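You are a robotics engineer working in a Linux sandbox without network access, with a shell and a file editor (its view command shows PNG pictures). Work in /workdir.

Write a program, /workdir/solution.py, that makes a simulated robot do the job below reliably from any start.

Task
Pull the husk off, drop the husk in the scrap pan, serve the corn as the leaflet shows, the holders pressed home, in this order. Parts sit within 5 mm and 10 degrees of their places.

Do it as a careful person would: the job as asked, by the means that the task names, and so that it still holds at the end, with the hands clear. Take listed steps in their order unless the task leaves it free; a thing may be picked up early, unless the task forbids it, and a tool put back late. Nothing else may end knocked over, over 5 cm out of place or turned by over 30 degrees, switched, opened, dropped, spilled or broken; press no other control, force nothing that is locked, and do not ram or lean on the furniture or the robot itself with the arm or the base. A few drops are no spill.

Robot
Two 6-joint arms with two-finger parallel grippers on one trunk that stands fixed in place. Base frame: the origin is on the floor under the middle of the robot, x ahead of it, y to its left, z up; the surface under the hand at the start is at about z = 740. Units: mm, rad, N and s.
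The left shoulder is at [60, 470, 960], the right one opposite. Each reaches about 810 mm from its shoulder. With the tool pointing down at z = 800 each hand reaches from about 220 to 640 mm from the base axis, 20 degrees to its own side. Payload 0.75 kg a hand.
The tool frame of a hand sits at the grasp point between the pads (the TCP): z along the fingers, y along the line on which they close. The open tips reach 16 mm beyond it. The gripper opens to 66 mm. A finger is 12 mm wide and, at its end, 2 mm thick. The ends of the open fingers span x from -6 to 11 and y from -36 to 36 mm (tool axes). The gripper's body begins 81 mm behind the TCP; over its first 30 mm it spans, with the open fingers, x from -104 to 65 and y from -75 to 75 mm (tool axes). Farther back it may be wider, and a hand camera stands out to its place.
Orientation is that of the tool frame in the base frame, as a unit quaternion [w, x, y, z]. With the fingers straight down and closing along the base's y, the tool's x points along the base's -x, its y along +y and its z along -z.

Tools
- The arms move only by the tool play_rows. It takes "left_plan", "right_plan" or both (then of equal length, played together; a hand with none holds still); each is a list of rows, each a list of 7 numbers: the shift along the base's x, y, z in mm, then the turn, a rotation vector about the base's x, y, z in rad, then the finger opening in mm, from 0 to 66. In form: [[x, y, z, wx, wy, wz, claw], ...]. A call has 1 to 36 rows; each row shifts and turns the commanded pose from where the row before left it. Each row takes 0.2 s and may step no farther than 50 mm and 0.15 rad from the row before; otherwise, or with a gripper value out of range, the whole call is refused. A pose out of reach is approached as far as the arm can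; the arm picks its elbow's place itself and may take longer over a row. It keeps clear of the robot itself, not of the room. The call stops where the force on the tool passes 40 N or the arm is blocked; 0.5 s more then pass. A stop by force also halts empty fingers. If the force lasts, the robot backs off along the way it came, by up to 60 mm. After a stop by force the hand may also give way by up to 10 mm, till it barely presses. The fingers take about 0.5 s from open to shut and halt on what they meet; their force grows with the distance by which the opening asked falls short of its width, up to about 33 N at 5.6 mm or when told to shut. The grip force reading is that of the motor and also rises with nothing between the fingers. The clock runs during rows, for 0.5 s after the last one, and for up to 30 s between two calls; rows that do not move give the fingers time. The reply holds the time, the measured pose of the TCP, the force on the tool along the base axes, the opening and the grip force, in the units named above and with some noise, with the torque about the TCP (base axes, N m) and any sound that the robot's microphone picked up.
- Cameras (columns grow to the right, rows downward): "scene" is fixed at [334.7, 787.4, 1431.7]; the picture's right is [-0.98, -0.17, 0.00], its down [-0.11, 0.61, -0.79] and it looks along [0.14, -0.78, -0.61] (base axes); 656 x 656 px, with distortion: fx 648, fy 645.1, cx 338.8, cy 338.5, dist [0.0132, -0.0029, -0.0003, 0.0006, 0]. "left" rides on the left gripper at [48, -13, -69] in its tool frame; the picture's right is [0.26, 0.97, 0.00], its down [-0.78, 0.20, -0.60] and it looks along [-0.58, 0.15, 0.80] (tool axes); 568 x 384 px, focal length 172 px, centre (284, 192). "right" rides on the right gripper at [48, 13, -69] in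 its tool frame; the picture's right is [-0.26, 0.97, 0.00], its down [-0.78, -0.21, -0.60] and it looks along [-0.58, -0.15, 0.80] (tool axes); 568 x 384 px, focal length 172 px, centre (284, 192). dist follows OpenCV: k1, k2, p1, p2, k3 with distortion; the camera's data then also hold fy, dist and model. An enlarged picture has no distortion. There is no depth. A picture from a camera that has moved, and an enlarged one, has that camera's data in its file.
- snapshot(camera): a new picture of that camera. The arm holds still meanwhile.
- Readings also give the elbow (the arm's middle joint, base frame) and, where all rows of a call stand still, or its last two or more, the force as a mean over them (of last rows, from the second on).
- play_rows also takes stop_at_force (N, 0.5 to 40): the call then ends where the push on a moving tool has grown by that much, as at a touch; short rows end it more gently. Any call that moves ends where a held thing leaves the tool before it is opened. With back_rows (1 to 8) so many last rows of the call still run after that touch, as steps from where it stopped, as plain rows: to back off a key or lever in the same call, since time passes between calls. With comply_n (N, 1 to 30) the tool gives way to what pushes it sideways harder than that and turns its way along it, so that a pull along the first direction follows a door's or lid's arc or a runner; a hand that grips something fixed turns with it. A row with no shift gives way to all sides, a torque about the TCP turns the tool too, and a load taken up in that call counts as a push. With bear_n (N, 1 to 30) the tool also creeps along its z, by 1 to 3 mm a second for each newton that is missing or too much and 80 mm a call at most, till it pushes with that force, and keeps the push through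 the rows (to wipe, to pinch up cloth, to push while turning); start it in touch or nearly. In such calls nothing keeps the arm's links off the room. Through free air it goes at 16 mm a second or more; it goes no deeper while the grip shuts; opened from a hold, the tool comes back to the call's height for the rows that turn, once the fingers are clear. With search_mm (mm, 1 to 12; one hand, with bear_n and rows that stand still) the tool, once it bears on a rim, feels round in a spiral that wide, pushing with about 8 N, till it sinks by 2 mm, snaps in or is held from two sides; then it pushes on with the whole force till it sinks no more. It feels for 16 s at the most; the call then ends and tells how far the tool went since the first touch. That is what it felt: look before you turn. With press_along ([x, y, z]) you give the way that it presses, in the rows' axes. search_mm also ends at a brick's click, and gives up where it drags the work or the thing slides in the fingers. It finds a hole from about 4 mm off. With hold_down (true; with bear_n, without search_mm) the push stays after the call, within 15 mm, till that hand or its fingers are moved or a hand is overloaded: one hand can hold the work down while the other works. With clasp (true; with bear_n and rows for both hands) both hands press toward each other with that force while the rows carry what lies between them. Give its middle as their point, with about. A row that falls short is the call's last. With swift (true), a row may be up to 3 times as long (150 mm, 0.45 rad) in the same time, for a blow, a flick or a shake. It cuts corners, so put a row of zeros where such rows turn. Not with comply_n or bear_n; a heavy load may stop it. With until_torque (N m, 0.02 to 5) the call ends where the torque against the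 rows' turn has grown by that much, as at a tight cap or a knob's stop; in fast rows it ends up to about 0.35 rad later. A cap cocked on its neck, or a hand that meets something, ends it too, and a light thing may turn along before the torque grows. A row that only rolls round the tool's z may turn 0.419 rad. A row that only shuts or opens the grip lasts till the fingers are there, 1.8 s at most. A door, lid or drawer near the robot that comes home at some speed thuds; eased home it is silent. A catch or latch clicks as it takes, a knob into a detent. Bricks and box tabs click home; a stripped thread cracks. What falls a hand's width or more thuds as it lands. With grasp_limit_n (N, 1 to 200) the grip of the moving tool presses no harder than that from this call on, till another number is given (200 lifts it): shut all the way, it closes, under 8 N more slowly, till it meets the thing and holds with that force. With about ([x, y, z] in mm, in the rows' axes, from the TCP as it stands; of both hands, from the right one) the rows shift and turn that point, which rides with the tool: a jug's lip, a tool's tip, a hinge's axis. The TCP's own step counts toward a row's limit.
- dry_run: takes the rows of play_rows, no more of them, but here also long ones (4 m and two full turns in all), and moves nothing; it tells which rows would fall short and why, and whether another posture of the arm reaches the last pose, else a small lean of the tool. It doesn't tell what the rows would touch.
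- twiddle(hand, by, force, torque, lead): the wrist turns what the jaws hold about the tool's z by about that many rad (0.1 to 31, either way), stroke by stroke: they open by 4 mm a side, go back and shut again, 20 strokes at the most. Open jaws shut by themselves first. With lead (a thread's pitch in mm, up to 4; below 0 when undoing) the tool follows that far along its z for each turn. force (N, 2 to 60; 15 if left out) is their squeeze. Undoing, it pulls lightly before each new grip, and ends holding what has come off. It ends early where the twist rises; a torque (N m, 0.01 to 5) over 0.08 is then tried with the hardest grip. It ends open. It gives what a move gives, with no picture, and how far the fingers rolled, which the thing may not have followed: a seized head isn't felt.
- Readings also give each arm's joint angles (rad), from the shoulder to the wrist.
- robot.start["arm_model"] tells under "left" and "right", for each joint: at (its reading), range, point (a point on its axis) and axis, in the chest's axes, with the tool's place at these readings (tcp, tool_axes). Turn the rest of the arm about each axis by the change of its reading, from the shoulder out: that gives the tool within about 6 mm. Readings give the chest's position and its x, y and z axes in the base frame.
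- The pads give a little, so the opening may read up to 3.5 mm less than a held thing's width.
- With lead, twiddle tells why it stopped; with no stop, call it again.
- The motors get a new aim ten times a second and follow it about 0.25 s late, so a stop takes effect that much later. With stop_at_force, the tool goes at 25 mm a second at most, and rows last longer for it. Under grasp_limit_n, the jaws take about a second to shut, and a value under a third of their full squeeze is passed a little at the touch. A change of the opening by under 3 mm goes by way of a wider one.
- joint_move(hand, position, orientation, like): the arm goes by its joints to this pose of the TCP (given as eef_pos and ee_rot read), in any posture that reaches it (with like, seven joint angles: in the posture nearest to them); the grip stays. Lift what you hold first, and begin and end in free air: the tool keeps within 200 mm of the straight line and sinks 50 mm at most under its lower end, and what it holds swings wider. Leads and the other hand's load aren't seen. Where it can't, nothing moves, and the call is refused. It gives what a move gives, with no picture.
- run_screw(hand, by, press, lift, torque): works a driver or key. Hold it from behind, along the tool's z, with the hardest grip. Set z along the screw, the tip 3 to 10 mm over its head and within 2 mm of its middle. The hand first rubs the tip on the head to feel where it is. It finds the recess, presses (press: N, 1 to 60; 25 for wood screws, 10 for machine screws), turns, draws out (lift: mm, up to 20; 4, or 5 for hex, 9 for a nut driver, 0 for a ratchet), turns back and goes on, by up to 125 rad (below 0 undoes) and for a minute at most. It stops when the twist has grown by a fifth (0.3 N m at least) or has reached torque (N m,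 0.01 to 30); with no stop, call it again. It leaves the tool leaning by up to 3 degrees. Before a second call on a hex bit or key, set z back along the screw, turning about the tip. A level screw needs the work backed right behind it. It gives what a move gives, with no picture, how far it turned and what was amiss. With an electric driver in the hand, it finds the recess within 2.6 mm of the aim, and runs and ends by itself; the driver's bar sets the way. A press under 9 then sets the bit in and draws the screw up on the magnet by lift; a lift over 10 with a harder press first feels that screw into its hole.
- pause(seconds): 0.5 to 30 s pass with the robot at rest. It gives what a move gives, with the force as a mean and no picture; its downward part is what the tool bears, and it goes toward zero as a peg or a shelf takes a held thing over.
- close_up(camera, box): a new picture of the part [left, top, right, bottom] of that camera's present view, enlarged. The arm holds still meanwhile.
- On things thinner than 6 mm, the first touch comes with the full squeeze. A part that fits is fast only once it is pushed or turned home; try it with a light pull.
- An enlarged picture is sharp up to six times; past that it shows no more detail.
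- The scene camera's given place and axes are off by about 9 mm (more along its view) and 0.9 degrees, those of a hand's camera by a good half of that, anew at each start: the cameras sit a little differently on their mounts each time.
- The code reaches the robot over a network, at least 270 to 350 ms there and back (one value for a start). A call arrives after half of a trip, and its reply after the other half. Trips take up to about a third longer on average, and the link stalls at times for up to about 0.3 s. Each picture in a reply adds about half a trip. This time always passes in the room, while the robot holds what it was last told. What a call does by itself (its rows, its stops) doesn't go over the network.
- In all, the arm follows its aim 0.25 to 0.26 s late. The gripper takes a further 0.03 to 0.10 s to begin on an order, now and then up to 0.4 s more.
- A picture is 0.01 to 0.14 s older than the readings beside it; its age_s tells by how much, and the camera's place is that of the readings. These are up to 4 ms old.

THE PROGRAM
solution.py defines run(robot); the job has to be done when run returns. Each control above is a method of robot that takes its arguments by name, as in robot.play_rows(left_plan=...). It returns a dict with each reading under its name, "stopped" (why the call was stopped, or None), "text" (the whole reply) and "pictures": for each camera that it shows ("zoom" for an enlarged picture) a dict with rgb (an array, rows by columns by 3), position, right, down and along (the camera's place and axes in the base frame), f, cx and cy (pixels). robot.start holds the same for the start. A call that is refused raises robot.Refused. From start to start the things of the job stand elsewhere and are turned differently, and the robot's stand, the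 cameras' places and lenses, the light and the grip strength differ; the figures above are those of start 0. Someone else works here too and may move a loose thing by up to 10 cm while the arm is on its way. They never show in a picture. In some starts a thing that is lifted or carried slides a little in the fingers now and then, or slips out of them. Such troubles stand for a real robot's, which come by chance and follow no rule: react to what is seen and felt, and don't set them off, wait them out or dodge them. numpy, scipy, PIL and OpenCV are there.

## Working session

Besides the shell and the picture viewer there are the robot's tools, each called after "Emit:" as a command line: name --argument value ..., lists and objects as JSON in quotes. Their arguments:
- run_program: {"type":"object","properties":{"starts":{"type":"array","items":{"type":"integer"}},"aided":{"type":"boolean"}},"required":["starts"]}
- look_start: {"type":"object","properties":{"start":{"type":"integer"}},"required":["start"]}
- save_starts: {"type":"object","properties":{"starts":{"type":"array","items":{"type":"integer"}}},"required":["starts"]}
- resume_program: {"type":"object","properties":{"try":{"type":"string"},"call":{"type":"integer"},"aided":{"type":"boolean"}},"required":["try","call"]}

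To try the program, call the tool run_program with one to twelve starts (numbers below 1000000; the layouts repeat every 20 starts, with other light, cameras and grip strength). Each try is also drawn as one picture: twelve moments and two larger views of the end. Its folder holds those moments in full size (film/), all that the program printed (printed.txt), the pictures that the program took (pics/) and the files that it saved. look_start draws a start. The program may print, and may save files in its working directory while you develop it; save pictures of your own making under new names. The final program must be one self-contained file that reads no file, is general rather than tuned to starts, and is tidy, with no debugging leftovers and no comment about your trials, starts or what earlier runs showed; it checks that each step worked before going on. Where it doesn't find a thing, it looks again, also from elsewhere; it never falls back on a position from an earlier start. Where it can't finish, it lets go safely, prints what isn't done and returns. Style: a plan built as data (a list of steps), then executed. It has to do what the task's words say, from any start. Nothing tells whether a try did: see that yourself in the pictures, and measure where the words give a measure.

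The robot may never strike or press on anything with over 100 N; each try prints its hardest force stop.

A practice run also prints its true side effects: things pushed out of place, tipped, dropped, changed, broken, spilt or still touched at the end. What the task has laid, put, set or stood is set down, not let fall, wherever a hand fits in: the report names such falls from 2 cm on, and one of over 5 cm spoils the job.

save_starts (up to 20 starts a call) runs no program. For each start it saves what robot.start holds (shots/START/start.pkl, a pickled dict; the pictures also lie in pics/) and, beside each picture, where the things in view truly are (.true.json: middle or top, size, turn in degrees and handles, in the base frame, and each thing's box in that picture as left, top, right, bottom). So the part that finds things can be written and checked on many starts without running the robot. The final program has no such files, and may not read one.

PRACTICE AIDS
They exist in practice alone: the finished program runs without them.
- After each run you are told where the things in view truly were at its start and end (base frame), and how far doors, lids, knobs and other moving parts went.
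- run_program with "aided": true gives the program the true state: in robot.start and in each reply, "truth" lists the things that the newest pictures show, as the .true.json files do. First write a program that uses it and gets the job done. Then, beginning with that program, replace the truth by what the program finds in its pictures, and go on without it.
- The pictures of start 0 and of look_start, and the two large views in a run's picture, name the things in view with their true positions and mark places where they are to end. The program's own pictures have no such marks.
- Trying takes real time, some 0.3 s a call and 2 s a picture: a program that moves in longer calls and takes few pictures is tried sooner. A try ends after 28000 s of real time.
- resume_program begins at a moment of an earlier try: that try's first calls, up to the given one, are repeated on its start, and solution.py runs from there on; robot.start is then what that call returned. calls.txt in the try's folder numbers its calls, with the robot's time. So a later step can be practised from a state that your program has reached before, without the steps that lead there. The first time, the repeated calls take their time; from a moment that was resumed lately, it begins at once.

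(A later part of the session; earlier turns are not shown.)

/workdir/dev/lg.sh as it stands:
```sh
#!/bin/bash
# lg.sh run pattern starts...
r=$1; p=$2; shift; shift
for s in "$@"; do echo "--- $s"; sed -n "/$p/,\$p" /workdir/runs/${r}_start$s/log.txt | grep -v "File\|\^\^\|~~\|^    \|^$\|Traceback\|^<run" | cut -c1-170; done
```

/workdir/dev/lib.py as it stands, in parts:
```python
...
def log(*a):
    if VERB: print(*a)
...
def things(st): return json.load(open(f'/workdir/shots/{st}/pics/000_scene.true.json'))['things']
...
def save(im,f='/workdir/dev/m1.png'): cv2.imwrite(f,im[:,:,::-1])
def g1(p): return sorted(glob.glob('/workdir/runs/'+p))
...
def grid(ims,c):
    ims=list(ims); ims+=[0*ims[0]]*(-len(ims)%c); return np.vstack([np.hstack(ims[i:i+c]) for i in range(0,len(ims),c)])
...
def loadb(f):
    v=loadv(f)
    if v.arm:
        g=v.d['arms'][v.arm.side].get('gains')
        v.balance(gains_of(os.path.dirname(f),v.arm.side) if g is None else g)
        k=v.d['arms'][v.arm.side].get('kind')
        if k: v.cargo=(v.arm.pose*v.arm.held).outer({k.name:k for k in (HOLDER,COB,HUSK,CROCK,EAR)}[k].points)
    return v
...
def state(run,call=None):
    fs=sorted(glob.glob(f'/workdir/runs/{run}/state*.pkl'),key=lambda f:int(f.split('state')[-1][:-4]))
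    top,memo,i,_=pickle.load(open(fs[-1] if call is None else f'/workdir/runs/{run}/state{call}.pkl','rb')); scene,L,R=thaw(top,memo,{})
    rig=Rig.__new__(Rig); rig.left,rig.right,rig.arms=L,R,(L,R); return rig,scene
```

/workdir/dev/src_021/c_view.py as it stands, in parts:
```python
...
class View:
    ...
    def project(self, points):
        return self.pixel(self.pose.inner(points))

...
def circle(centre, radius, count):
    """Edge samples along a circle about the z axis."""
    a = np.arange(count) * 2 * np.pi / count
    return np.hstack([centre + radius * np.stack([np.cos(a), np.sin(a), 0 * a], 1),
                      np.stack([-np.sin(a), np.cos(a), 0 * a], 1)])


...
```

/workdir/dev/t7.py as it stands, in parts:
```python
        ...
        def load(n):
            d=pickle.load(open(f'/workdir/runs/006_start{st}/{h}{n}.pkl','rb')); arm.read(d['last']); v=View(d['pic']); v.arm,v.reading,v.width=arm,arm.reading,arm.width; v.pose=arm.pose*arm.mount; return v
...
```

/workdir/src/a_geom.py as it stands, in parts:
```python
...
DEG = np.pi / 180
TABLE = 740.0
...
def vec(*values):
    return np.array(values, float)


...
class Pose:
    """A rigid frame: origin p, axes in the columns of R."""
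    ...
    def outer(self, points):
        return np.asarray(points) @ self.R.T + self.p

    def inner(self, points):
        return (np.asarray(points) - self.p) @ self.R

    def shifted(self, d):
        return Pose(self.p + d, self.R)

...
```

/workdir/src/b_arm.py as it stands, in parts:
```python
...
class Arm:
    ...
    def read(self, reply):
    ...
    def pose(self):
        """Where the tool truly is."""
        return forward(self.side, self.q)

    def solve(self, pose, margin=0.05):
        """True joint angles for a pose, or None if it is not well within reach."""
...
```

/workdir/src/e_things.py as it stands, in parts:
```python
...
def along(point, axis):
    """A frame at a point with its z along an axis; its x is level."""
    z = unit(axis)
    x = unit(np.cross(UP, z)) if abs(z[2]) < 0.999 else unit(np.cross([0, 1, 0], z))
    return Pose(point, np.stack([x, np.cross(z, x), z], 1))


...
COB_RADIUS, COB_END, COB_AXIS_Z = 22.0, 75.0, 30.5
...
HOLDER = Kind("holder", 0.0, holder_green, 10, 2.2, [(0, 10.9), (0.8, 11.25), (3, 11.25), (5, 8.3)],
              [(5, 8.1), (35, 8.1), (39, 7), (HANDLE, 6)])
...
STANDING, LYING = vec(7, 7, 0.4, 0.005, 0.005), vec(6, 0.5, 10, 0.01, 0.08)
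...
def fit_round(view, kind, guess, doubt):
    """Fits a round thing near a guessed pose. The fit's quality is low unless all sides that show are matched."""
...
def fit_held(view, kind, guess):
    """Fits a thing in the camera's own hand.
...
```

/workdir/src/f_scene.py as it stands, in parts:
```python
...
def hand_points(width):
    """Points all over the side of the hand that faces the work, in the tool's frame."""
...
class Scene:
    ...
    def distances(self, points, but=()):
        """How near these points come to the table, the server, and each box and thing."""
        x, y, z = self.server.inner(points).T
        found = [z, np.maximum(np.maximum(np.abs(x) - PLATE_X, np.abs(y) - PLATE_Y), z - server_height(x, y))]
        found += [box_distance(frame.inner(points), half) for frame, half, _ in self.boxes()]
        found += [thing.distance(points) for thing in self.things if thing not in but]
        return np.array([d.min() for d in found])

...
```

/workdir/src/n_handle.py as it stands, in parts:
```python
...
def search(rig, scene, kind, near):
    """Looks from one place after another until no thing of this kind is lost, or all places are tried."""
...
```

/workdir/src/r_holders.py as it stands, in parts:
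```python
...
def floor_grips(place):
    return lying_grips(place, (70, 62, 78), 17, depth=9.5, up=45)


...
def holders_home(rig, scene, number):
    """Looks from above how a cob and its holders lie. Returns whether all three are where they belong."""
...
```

View /workdir/dev/m1.png

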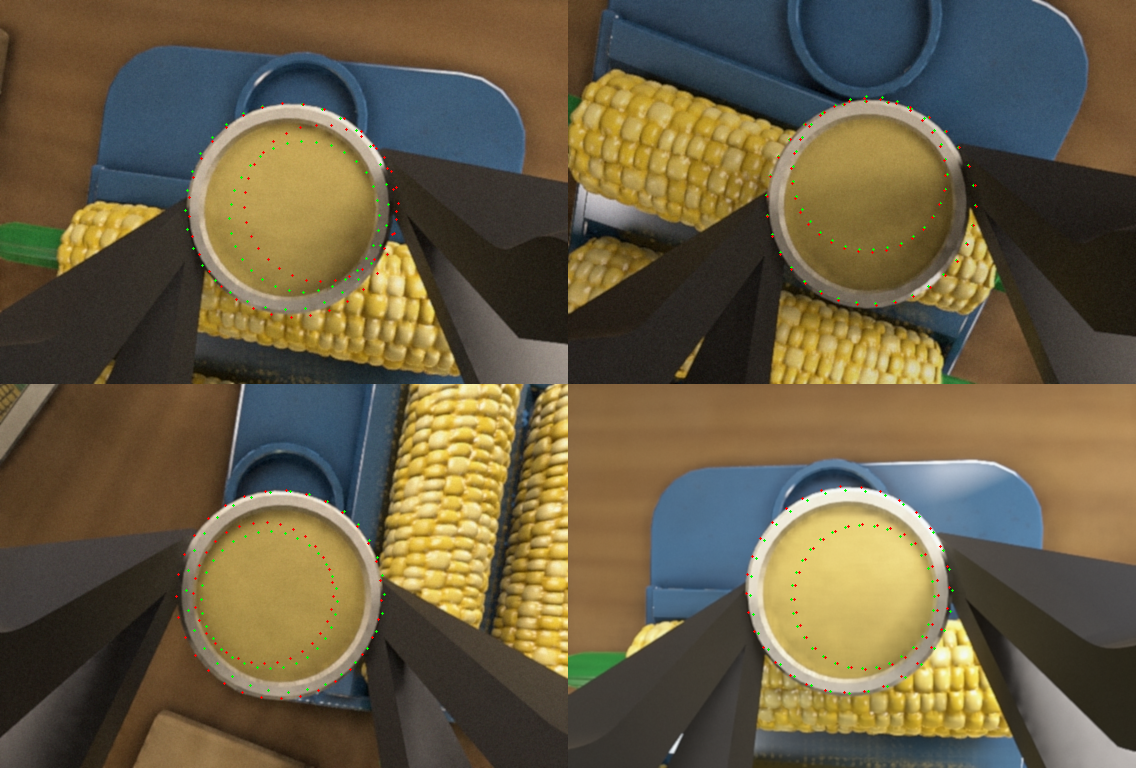

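```bash
cd /workdir/dev; grep -h "collar" ../runs/026_start47/log.txt | cut -c1-100; cat > t61.py <<'E'
exec(open('lib.py').read())
ims=[]
fs=g1('026_start47/v*holders_home.png')[:6]+g1('026_start40/v*holders_home.png')[:2]+g1('026_start51/v*holders_home.png')[:1]
for f in fs:
    v=loadb(f)
    cobs=[t for t in v.d['things'] if t[0]=='cob' and t[3]]
    eye=v.pose
    # nearest end to picture centre
    ends=[along(vec(*p[:2],TABLE+COB_AXIS_Z)+s*COB_END*R[:,2],s*R[:,2]) for _,p,R,_ in cobs for s in (-1,1)]
    e=min(ends,key=lambda e:np.linalg.norm(v.project(e.outer([0,0,20]))-vec(v.breadth,v.height)/2))
    fits=[fit_round(v,HOLDER,e.shifted(g*e.R[:,2]),LYING) for g in (0,8,15)]
    print(f[-34:],[(round(float(x.quality),2),round(float(x.share),2),round(float(e.inner(x.pose.p)[2]),1)) for x in fits])
    im=v.rgb.copy()
    for x,c in zip(fits[:1],((255,0,255),)):
        for p in v.project(x.pose.outer(x.points)): cv2.circle(im,(int(p[0]),int(p[1])),1,c,-1)
    ims.append(im)
save(grid(ims,3))
E
python3 t61.py
```

```text
[413s #236] collar v054 0.54 [ 1.2  0.  75.4]
[413s #237] collar v055 0.53 [  0.8   0.  -88.7]
[444s #258] collar v060 0.53 [ 1.4  0.  75.2]
[444s #259] collar v061 0.56 [  1.    0.1 -76.3]
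[606s #349] collar v079 0.53 [ 1.4  0.  75.7]
[606s #350] collar v080 0.5 [  0.8   0.  -88.3]
[633s #368] collar v085 0.53 [ 0.4  0.  75.2]
[633s #369] collar v086 0.53 [  1.1   0.1 -75.9]
[807s #463] collar v104 0.53 [ 1.3  0.  76.1]
[807s #464] collar v105 0.54 [  0.9   0.  -86.2]
[833s #481] collar v110 0.53 [ 1.7  0.  75.6]
[833s #482] collar v111 0.53 [  0.8   0.1 -74.8]
[979s #566] collar v129 0.54 [ 1.7  0.  75.4]
[979s #567] collar v130 0.5 [  1.6   0.  -74.9]
start47/v054_left_holders_home.png [(0.54, 0.59, -0.2), (0.44, 0.44, 10.4), (0.46, 0.46, 10.6)]
start47/v055_left_holders_home.png [(0.37, 0.54, 2.5), (0.32, 0.54, 4.1), (0.53, 0.53, 14.3)]
start47/v060_left_holders_home.png [(0.53, 0.58, -0.1), (0.44, 0.44, 11.2), (0.44, 0.44, 11.1)]
start47/v061_left_holders_home.png [(0.56, 0.59, 1.6), (0.53, 0.59, 1.6), (0.5, 0.5, 14.0)]
start47/v079_left_holders_home.png [(0.53, 0.61, 0.9), (0.47, 0.47, 10.7), (0.46, 0.46, 11.0)]
start47/v080_left_holders_home.png [(0.2, 0.49, 3.3), (0.39, 0.46, 11.5), (0.5, 0.5, 13.1)]
start40/v041_left_holders_home.png [(0.53, 0.6, -0.4), (0.44, 0.44, 9.8), (0.45, 0.45, 9.8)]
start40/v042_left_holders_home.png [(0.53, 0.57, 0.5), (0.23, 0.45, 4.7), (0.42, 0.42, 14.2)]
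start51/v041_left_holders_home.png [(0.53, 0.59, 0.3), (0.43, 0.43, 10.7), (0.43, 0.43, 11.0)]
```

View /workdir/dev/m1.png

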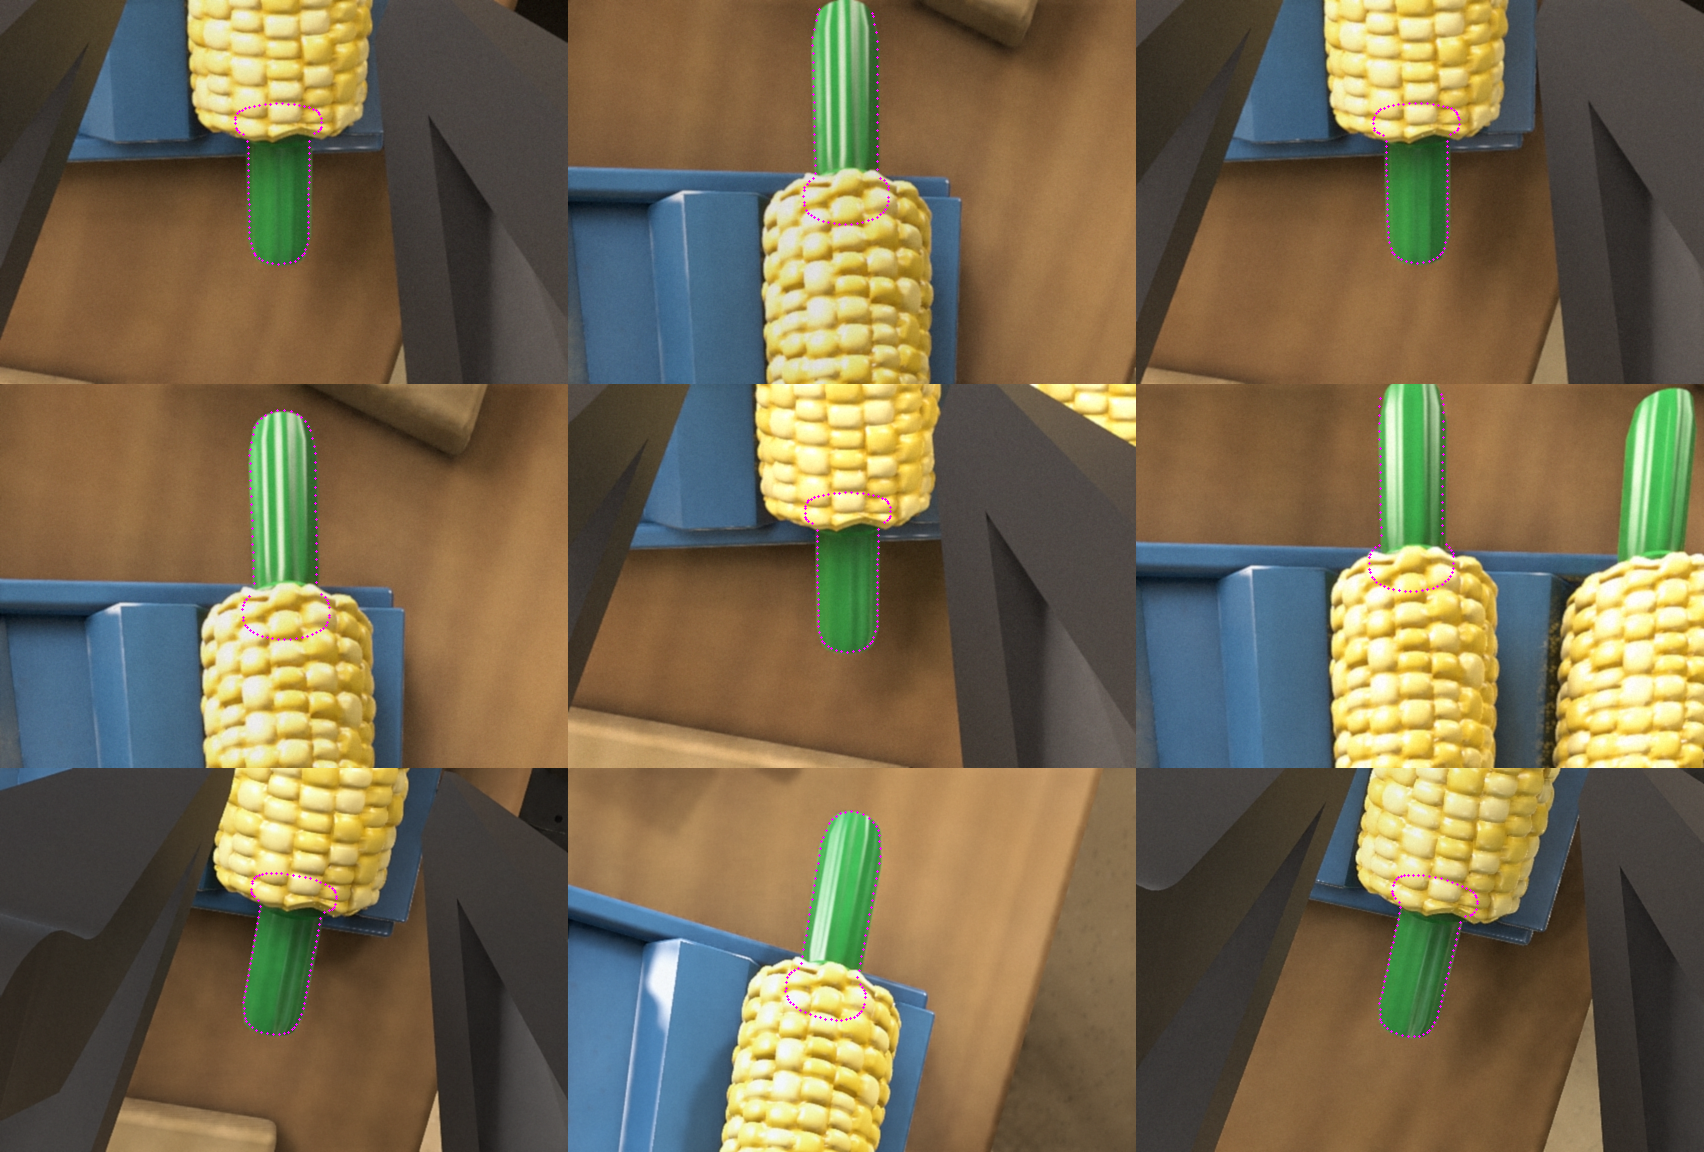

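```bash
cd /workdir; ls runs/026_start58 | grep -v "^v[0-9]" ; dev/lg.sh 026 "press the holders of cob 1" 58 | grep -v "push\|likeness" | head -60; grep -h "shut left holder\|shut right holder" runs/026_start*/log.txt | awk '{print $4,$6}' | sort | uniq -c
```

```text
calls.txt
film
film.png
log.txt
moves.pkl
pics
printed.txt
solution.py
state0.pkl
state115.pkl
state134.pkl
state205.pkl
state229.pkl
state254.pkl
state30.pkl
state339.pkl
state34.pkl
state343.pkl
state348.pkl
state36.pkl
state369.pkl
state435.pkl
state452.pkl
state472.pkl
state473.pkl
state474.pkl
state56.pkl
state73.pkl
state90.pkl
--- 58
[235s #115] ===== press the holders of cob 1 home
[242s #118] see holder v028 [(0.51), (0.5), (0.54)] [-0.3 -0.3 -0. ]
[248s #121] shut right holder 14.9 [-0.4 -0.1 -1.2]
[260s #125] see holder v029 [(0.68)] [ 1.  -0.   0.3]
[273s #130] shut left holder 16.0 [ 0.5 -1.1 -0.2]
[280s #132] TROUBLE press the holders of cob the holder slipped out of the left hand
[283s #134] ===== press the holders of cob 1 home
[294s #137] search holder v030 [(0.46), (0.53), (0.01), (0.61), (0.25), (0.2), (0.29), (0.17), (0.03)]
[294s #138] confirm holder 0.65 [423.1 131.7 750. ] [-1.   0.1 -0. ]
[298s #140] see holder v032 [(0.51), (0.51), (0.62)] [ 0.1 -1.1 -0. ]
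[310s #147] shut right holder 14.9 [-0.3 -1.  -0.9]
[325s #152] see holder v033 [(0.63)] [ 0.8 -0.2  0.9]
[333s #154] shut left holder 16.8 [ 0.2 -1.1  0.5]
[344s #158] see holder v034 [(0.55), (0.55), (0.26)] [ 1.9 -0.6 -0. ]
[356s #163] shut right holder 14.7 [ 0.6  0.7 -0.5]
[366s #166] held holder v035 0.82 [ 1.4 -1.3 -3.4] 74.0
[366s #166] wrist [ 0.  0. 57.] [18.8 -1.3  9.9]
[374s #169] held holder v036 0.73 [ 1.3  0.8 -3. ] 70.0
[374s #169] wrist [ 0.  0. 57.] [23.1  0.8 11.5]
[376s #171] held holder v037 0.78 [-0.1  0.1  0. ] 74.0
[376s #171] hole left v037 [-1.2 -1.6  0. ]
[376s #172] held holder v038 0.74 [-0.   0.2  0. ] 70.0
[376s #172] hole right v038 [-0.2  0.8  0. ]
[394s #186] depth [('left', (5.3)), ('right', (5.4))]
[400s #191] TEXT heard: snap
[402s #192] TEXT heard: snap
[419s #202] server v043 0.83 326 [-0.9 -1.  -0.5 -0.1  0.2 -0. ]
[419s #203] see cob v044 [(0.73)] [ 0.1 -0.3 -0. ]
[419s #203] cob off [ 0.9 -1.1] -0.2860036600860454
[419s #204] collar v045 0.5 [-1.1  0.  75.4]
[419s #205] collar v046 0.53 [  0.7   0.1 -75. ]
[419s #205] ===== lay cob 2 in its groove
[425s #207] see cob v047 [(0.91)] [ 1.2 -0.6 -0. ]
[436s #213] shut left cob 43.7 [-1.7  0.8 -1.7]
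[436s #213] aside [374. 268. 774.] [0. 1. 0.]
[449s #222] hover [-1.2  0.2 -1.5]
[454s #225] set down [ 0.5 -1.4  2.8] [-5.4  3.5 12.9]
[457s #227] TROUBLE lay cob 2 in its groove the left hand cannot reach groove 2
[460s #229] ===== lay cob 2 in its groove
[462s #231] see cob v048 [(0.89)] [-5.6  1.1 -0. ]
[473s #237] shut left cob 43.7 [ 2.7 -0.1  3.6]
[476s #239] server v049 0.82 91 [ 0.2  1.2  0.4 -0.   0.1 -0. ]
[476s #239] held cob v049 0.69 [ 0.2 -1.5 -1.2] 61.0
[489s #247] hover [-0.3 -0.  -0.7]
[494s #250] set down [ 0.6 -0.8  1.2] [-2.   0.9  2.9]
[497s #253] server v050 0.78 147 [-0.   0.  -0.3 -0.   0.1 -0. ]
[497s #254] see cob v051 [(0.87)] [-1.3 -2.6  0.2]
[497s #254] cob off [1.2 0.8] -2.8199373281643787
[497s #254] ===== press the holders of cob 2 home
[504s #257] see holder v052 [(0.54), (0.54), (0.51)] [ 0.4  0.1 -0. ]
[511s #261] shut right holder 14.9 [-0.9  0.  -0.2]
[523s #265] see holder v053 [(0.64)] [0.5 0.1 0.2]
[531s #270] shut left holder 14.7 [-0.3 -0.6 -0.4]
[538s #274] see holder v054 [(0.56), (0.56), (0.56)] [ 2.7  0.1 -0. ]
[552s #280] shut right holder 14.7 [ 0.6  0.2 -0.2]
[561s #283] held holder v055 0.56 [ 1.6 -0.8 -3.5] 71.0
[561s #283] wrist [ 0.  0. 57.] [17.9 -0.8  9.9]
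[570s #286] held holder v056 0.75 [ 0.7  0.7 -1.8] 68.0
[570s #286] wrist [ 0.  0. 57.] [22.9  0.7 12.7]
      2 left 14.4
      2 left 14.6
      1 left 14.7
      3 left 14.8
      1 left 14.9
      2 left 15.0
      1 left 15.2
      1 left 15.4
      1 left 15.6
      1 left 15.8
      1 left 15.9
      1 left 16.0
      1 left 16.1
      3 left 16.8
      1 left 17.8
      3 right 14.4
      1 right 14.5
      1 right 14.6
      7 right 14.7
      7 right 14.8
      5 right 14.9
     11 right 15.0
      1 right 15.2
```

```bash
cd /workdir; cat dev/t55.py; cat dev/t30.py; cat dev/t49.py
```

```text
exec(open('t30.py').read().rsplit('if __name__',1)[0])
place=along(vec(370, 120, 860), vec(0, -np.sin(16 * DEG), np.cos(16 * DEG)))
from scipy.spatial import cKDTree
def dense(w):
    P=[]
    for z in np.arange(-40,16.1,.5):
        b,f,t=(np.interp(z,FINGER_SECTIONS[:,0],FINGER_SECTIONS[:,k]) for k in (1,2,3))
        P+=[(x,s*(w/2+u),z) for x in np.linspace(b,f,25) for u in (0,) for s in (-1,1)]
    return np.array(P)
R=aim(in_hand(-37,37,8),place,vec(0,-1,0)).outer(dense(15))
for at in (13,14.5,16,18):
    Lp=aim(in_hand(70,at,9),place,unit(np.cross(place.R[:,2],[1,0,0]))).outer(dense(15))
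    q=place.inner(Lp); near=np.abs(q[:,1])<9
    print(at,cKDTree(R).query(Lp)[0].min().round(1),'lowest z of finger over the collar',q[near,2].min().round(1))
exec(open('lib.py').read())
def fake(side):
    a=Arm.__new__(Arm); a.side=side; a.offset=np.zeros(6); a.thing=None; a.width=66; return a
L,Rr=fake('left'),fake('right')
rig=Rig.__new__(Rig); rig.left,rig.right,rig.arms=L,Rr,(L,Rr)
def scene_of(st):
    T=things(st); sc=Scene(); g=lambda n:[t for t in T if t['name']==n]
    s=g('corn server')[0]; sc.server=sc.server_found=planar(*s['centre'][:2],(s['yaw']+90)*DEG)
    p=[t for t in T if t['name'].startswith('scrap')][0]; sc.pan=planar(*p.get('centre',p.get('top'))[:2],p['yaw']*DEG)
    hs=[Thing(HOLDER,along(np.array(t['centre'])-10*UP,UP)) for t in g('corn holder')]
    sc.block=row_frame(hs,90*DEG)*Pose(np.zeros(3),rot_z(-90*DEG)); sc.tray=sc.block.shifted(-36*sc.block.R[:,1])
    cs=sorted(g('trimmed cob'),key=lambda t:t['centre'][0]); cobs=[Thing(COB,along(np.array(t['centre']),UP)) for t in cs[1:]]
    row=row_frame(cobs,0); sc.board=row.shifted(row.R@vec(-39,48,0))
    for c in cobs: c.pose=along(c.pose.p,row.R[:,1])
    cr=[t for t in T if 'crock' in t['name']]
    sc.things=hs+cobs+[Thing(EAR,along(np.array(cs[0]['centre']),row.R[:,1]))]+[Thing(CROCK,along(np.array(c['centre']),UP)) for c in cr]
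    return sc
if __name__=='__main__':
  for st in range(20):
    t0=time.time()
    try: sc=scene_of(st)
    except Exception as e: print(st,repr(e)); continue
    ear=sc.loose(EAR)[0]; o=f'{st} n{len(sc.loose(HOLDER))} ear{ear.pose.p[:2].round()} '
    g=choose_grip(sc,L,ear,husk_grips)
    if g is None: print(o,'NO HUSK GRIP'); continue
    sc.things.remove(ear); L.held=g.held; L.width=52; lp=g.pose(ear.pose)
    def workable(place):
        drawn = [aim(L.held, place.shifted(mm * place.R[:, 2] + 2 * UP), -lp.R[:, 2]) for mm in (0, 70, PULL)]
        return (sc.squeeze(L, drawn, L.width) < np.inf, all(choose_grip(sc, Rr, ear, end_grips(at), place) for at in (BARE_END, BARE_END + 12)))
    ws=[workable(ear.pose.shifted(-mm*ear.axis)) for mm in range(0,140,10)]
    o+=''.join('#' if a and b else 'L' if a else 'R' if b else '.' for a,b in ws)
    home=sc.server_found
    shifts = sorted((vec(x, y, 0) for x in (0, -12, -24) for y in range(0, 45, 5)), key=np.linalg.norm)
    goal = min((home.shifted(home.R @ shift) for shift in shifts if np.linalg.norm(shift) < MOST_SHIFT), key=lambda pose: tightness(rig, sc, pose) + 0.5 * np.linalg.norm(pose.p - home.p))
    o+=f' slide {home.inner(goal.p)[:2].round()} {tightness(rig,sc,home):.0f}->{tightness(rig,sc,goal):.0f}'
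    sc.server=goal; sc.things=[t for t in sc.things if t.kind is CROCK]+[Thing(COB,sc.groove(n)) for n in range(4)]
    ring=sc.ring(); S={a:choose_setting(sc,a,CROCK,crock_grips(a,ring.p),ring) for a in rig.arms}
    arm=min(rig.arms,key=lambda a:S[a][1]+25*(a is L)); o+=f' crock {arm.side} {[round(s[1]) if s[0] else None for s in S.values()]}'
    if sc.loose(CROCK) and S[arm][0]:
        cr=sc.loose(CROCK)[0]; grips=lambda place: standing_grips(S[arm][0].held, heading_of(place.p - SHOULDER[arm.side]), 40, 0, 45)
        o+=f' direct {bool(choose_grip(sc,arm,cr,grips))} other {bool(choose_grip(sc,rig.other(arm),cr,lambda p: crock_grips(rig.other(arm),p.p,30)))}'
    print(o,f'{time.time()-t0:.0f}s')
exec(open('lib.py').read())
run=sys.argv[1]
for f in g1(run+'/v*_see_hole.png')+g1(run+'/v*_see_held.png'):
    v=loadb(f); a=v.arm
    if v.d['arms'][a.side]['kind']!='holder': continue
    est=a.pose*a.held; mid=est.outer([0,0,10])
    T=[t for t in v.truth if t['name']=='corn holder']
    if not T: continue
    t=min(T,key=lambda t:np.linalg.norm(np.array(t['centre'])-mid))
    fit=fit_held(v,HOLDER,est); mid2=fit.pose.outer([0,0,10])
    print(os.path.basename(f),'prior',np.array(t['centre'])-mid,'fit',np.array(t['centre'])-mid2,'tilt',t.get('tilt'),'est',round(np.arccos(fit.pose.R[2,2])/DEG),round(fit.quality,2))
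```

```bash
cd /workdir/dev; cat > t62.py <<'E'
exec(open('lib.py').read())
import re
for run in g1(sys.argv[1]+'_start*'):
    L=open(run+'/log.txt').read().splitlines()
    for i,l in enumerate(L):
        if 'shut left holder' in l:
            w=l.split()[5]
            nx=[x for x in L[i+1:i+12] if 'held holder' in x or 'TROUBLE' in x][:1]
            if not nx or 'TROUBLE' in nx[0]: print(run[-7:],w,'LOST'); continue
            n=re.search(r'v\d\d\d',nx[0]).group(0)
            v=loadb(glob.glob(run+f'/{n}*.png')[0]); a=v.arm
            fit=fit_held(v,HOLDER,a.pose*a.held); 
            nxt=sorted(glob.glob(run+'/v*_left_*.pkl')); nxt=[f for f in nxt if os.path.basename(f)[:4]>n][0]
            H=Pose(*pickle.load(open(nxt,'rb'))['arms']['left']['held'])
            c=H.inner([[-2.4,0,16],[7.9,0,16]])
            print(run[-7:],n,a.side,'shut',w,'later',a.width,'tip corners z',c[:,2].round(1),'beyond axis',np.hypot(c[:,0],c[:,1]).round(1),'ang',round(np.arccos(-H.R[2,2])/DEG),'skew',round(H.R[1,2]/DEG,1),nx[0].split()[5], l.split('holder')[1][5:])
E
python3 t62.py 026
```

```text
start40 v031 left shut 14.4 later 14.8 tip corners z [18.4  8.7] beyond axis [13.6 10. ] ang 69 skew 0.5 0.8  [ 0.7 -0.7 -0.7]
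start40 14.8 LOST
start40 v075 left shut 14.4 later 14.4 tip corners z [19.3  9.6] beyond axis [12.   8.7] ang 71 skew 0.2 0.81  [ 2.5  0.6 -0.2]
start40 v094 left shut 15.2 later 14.8 tip corners z [17.9  8.2] beyond axis [11.2  8. ] ang 72 skew 0.1 0.82  [ 0.8  1.1 -0.3]
start41 v032 left shut 14.8 later 14.8 tip corners z [17.4  7.7] beyond axis [12.5  9. ] ang 70 skew -0.1 0.84  [ 0.  -1.2 -0.6]
start42 v029 left shut 15.9 later 14.9 tip corners z [18.4  8.5] beyond axis [12.1  9.3] ang 74 skew -0.9 0.85  [ 1.1 -0.5 -0.1]
start47 v032 left shut 15.4 later 12.9 tip corners z [17.5  7.6] beyond axis [18.  15.2] ang 74 skew 1.7 0.85  [ 0.2 -1.2 -0.4]
start47 14.6 LOST
start47 v069 left shut 16.1 later 14.6 tip corners z [18.4  8.5] beyond axis [14.3 11.3] ang 74 skew -1.5 0.8  [ 0.6 -0.7 -0.6]
start47 14.8 LOST
start47 v094 left shut 15.8 later 14.4 tip corners z [20.7 10.8] beyond axis [16.3 13.5] ang 75 skew -2.3 0.72  [ 0.1 -1.5  0.5]
start47 14.6 LOST
start47 v119 left shut 15.6 later 14.6 tip corners z [18.4  8.5] beyond axis [14.4 11.5] ang 73 skew 1.6 0.84  [-0.3 -1.4 -0.1]
start51 v031 left shut 15.0 later 15.0 tip corners z [17.7  8.1] beyond axis [10.1  6.4] ang 69 skew 0.2 0.8  [ 1.9  0.9 -0.5]
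start51 v050 left shut 17.8 later 15.0 tip corners z [21.9 12.1] beyond axis [5.7 2.9] ang 74 skew -1.0 0.81  [2.4 0.3 3.9]
start51 v069 left shut 16.8 later 15.0 tip corners z [18.9  9. ] beyond axis [10.4  7.5] ang 73 skew -0.4 0.82  [ 2.7 -0.1 -0.2]
start51 v088 left shut 15.0 later 15.0 tip corners z [18.4  8.8] beyond axis [9.7 6.1] ang 69 skew -0.3 0.78  [ 0.6  0.3 -0.6]
start58 16.0 LOST
start58 v035 left shut 16.8 later 14.7 tip corners z [18.6  8.8] beyond axis [11.9  9. ] ang 74 skew 0.2 0.82  [ 0.2 -1.1  0.5]
start58 v055 left shut 14.7 later 14.7 tip corners z [17.1  7.4] beyond axis [12.6  9.2] ang 71 skew 0.5 0.56  [-0.3 -0.6 -0.4]
start58 v084 left shut 16.8 later 14.9 tip corners z [22.2 12. ] beyond axis [9.7 8. ] ang 81 skew 0.7 0.84  [0.5 0.  3.1]
start58 14.9 LOST
```

```bash
cd /workdir/dev; cat > t63.py <<'E'
exec(open('lib.py').read())
rig,sc=state('026_start58',205)
h=[t for t in sc.things if t.kind is HOLDER and not t.upright and not t.placed][0]
print(h.pose.p,h.axis,sc.server.inner(h.pose.outer([[0,0,0],[0,0,40]])), sc.board.inner(h.pose.p))
rig,sc=state('026_start58',134); sc.things.append(h)
for arm in rig.arms:
  for g in floor_grips(h.pose):
    ps=[g.pose(h.pose,a) for a in (0,.5,1)]
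    print(arm.side,[arm.solve(p) is not None for p in ps],[sc.distances(np.vstack([p.outer(hand_points(w)) for p in ps]),[h])[:7].round(1) for w in (32,26)])
E
python3 t63.py; cat ../runs/026_start58/printed.txt
```

```text
[423.11 131.72 749.99] [-1.    0.09 -0.  ] [[-38.94 102.3    9.99]
 [-78.93 103.19   9.95]] [ -20.05 -177.78    9.99]
left [True, True, True] [array([  2.1,  -6.5, 207.5, 214.5, 212.8,  12.1, 217.2]), array([  2.1,  -6.2, 207.5, 214.5, 212.8,  14.8, 217.2])]
left [True, True, True] [array([  1.8,  -6.5, 212.2, 213.4, 210.7,  10.7, 217.1]), array([  1.8,  -6.2, 212.2, 213.4, 210.7,  13.1, 217.1])]
left [True, True, True] [array([  2.6,  -6.6, 202.9, 215. , 214.6,  13.4, 217.4]), array([  2.6,  -6.3, 202.9, 215. , 214.6,  15.9, 217.4])]
left [True, True, True] [array([ -2.1,  -7.1, 185.1, 190.6, 189.4,  16.6, 197.9]), array([ -1.3,  -5.3, 185.1, 190.6, 189.4,  19.2, 197.9])]
left [True, True, True] [array([ -2.4,  -7.1, 191.2, 191.6, 190. ,  15.6, 197.4]), array([ -1.6,  -6. , 191.2, 191.6, 190. ,  18.1, 197.4])]
left [True, True, True] [array([ -1.7,  -7.3, 179.8, 189.7, 188.5,  17.3, 198. ]), array([ -0.9,  -5.1, 179.8, 189.7, 188.5,  19.9, 198. ])]
left [True, True, True] [array([ -2.1,  -1.8, 233.6, 238.3, 237.6,   6.3, 239.3]), array([ -1.3,  -5.2, 233.6, 238.3, 237.6,   8.5, 239.3])]
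left [True, True, True] [array([ -2.4,  -2.1, 237.2, 234.8, 233.3,   4.1, 237.6]), array([ -1.6,  -5. , 237.2, 234.8, 233.3,   6.7, 237.6])]
left [True, True, True] [array([ -1.7,  -1.4, 229.7, 241.2, 241.2,   7.4, 241.2]), array([ -0.9,  -6.5, 229.7, 241.2, 241.2,  10.2, 241.2])]
left [True, True, True] [array([ -5.4,  -8.1, 170.4, 172.9, 168.9,  18.9, 184.4]), array([ -4. ,  -6.4, 170.4, 172.9, 168.9,  21.5, 184.4])]
left [True, True, True] [array([ -5.6,  -9.2, 177.6, 174.6, 170.3,  18.6, 184.2]), array([ -4.2,  -7.8, 177.6, 174.6, 170.3,  21. , 184.2])]
left [True, True, True] [array([ -5. ,  -8.2, 164.5, 171.7, 167.9,  19.1, 185.3]), array([ -3.6,  -6.2, 164.5, 171.7, 167.9,  21.8, 185.3])]
left [True, True, True] [array([ -5.4,   2.3, 248.6, 259.5, 250.5,   0.1, 262.3]), array([ -4. ,  -3.9, 251.3, 262.1, 253.3,   1.6, 262.3])]
left [False, False, False] [array([ -5.6,   1.4, 249. , 256.9, 250.2,  -1.2, 258.4]), array([ -4.2,  -4.2, 251.6, 256.9, 252.9,   0.2, 258.4])]
left [True, False, False] [array([ -5. ,   1.6, 248.4, 259.8, 250.8,   0.7, 265.8]), array([ -3.6,  -3.5, 251.1, 262.6, 253.6,   3.8, 265.8])]
right [False, False, False] [array([  2.1,  -6.5, 207.5, 214.5, 212.8,  12.1, 217.2]), array([  2.1,  -6.2, 207.5, 214.5, 212.8,  14.8, 217.2])]
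right [False, False, False] [array([  1.8,  -6.5, 212.2, 213.4, 210.7,  10.7, 217.1]), array([  1.8,  -6.2, 212.2, 213.4, 210.7,  13.1, 217.1])]
right [False, False, False] [array([  2.6,  -6.6, 202.9, 215. , 214.6,  13.4, 217.4]), array([  2.6,  -6.3, 202.9, 215. , 214.6,  15.9, 217.4])]
right [False, False, False] [array([ -2.1,  -7.1, 185.1, 190.6, 189.4,  16.6, 197.9]), array([ -1.3,  -5.3, 185.1, 190.6, 189.4,  19.2, 197.9])]
right [False, False, False] [array([ -2.4,  -7.1, 191.2, 191.6, 190. ,  15.6, 197.4]), array([ -1.6,  -6. , 191.2, 191.6, 190. ,  18.1, 197.4])]
right [False, False, False] [array([ -1.7,  -7.3, 179.8, 189.7, 188.5,  17.3, 198. ]), array([ -0.9,  -5.1, 179.8, 189.7, 188.5,  19.9, 198. ])]
right [False, False, False] [array([ -2.1,  -1.8, 233.6, 238.3, 237.6,   6.3, 239.3]), array([ -1.3,  -5.2, 233.6, 238.3, 237.6,   8.5, 239.3])]
right [False, False, False] [array([ -2.4,  -2.1, 237.2, 234.8, 233.3,   4.1, 237.6]), array([ -1.6,  -5. , 237.2, 234.8, 233.3,   6.7, 237.6])]
right [False, False, False] [array([ -1.7,  -1.4, 229.7, 241.2, 241.2,   7.4, 241.2]), array([ -0.9,  -6.5, 229.7, 241.2, 241.2,  10.2, 241.2])]
right [False, True, True] [array([ -5.4,  -8.1, 170.4, 172.9, 168.9,  18.9, 184.4]), array([ -4. ,  -6.4, 170.4, 172.9, 168.9,  21.5, 184.4])]
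right [False, True, True] [array([ -5.6,  -9.2, 177.6, 174.6, 170.3,  18.6, 184.2]), array([ -4.2,  -7.8, 177.6, 174.6, 170.3,  21. , 184.2])]
right [False, True, True] [array([ -5. ,  -8.2, 164.5, 171.7, 167.9,  19.1, 185.3]), array([ -3.6,  -6.2, 164.5, 171.7, 167.9,  21.8, 185.3])]
right [False, False, False] [array([ -5.4,   2.3, 248.6, 259.5, 250.5,   0.1, 262.3]), array([ -4. ,  -3.9, 251.3, 262.1, 253.3,   1.6, 262.3])]
right [False, False, False] [array([ -5.6,   1.4, 249. , 256.9, 250.2,  -1.2, 258.4]), array([ -4.2,  -4.2, 251.6, 256.9, 252.9,   0.2, 258.4])]
right [False, False, False] [array([ -5. ,   1.6, 248.4, 259.8, 250.8,   0.7, 265.8]), array([ -3.6,  -3.5, 251.1, 262.6, 253.6,   3.8, 265.8])]
[280s #132] TROUBLE press the holders of cob the holder slipped out of the left hand
[457s #227] TROUBLE lay cob 2 in its groove the left hand cannot reach groove 2
[636s #338] TROUBLE press the holders of cob the holders are not home, or the cob is not in the middle
[642s #341] TROUBLE press the holders of cob the holder is not where it was
[883s #471] TROUBLE press the holders of cob what is needed next is out of reach
[884s #472] TROUBLE press the holders of cob what is needed next is out of reach
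[886s #473] TROUBLE press the holders of cob what is needed next is out of reach
[887s #474] TROUBLE press the holders of cob what is needed next is out of reach
[888s #475] GAVE UP
```

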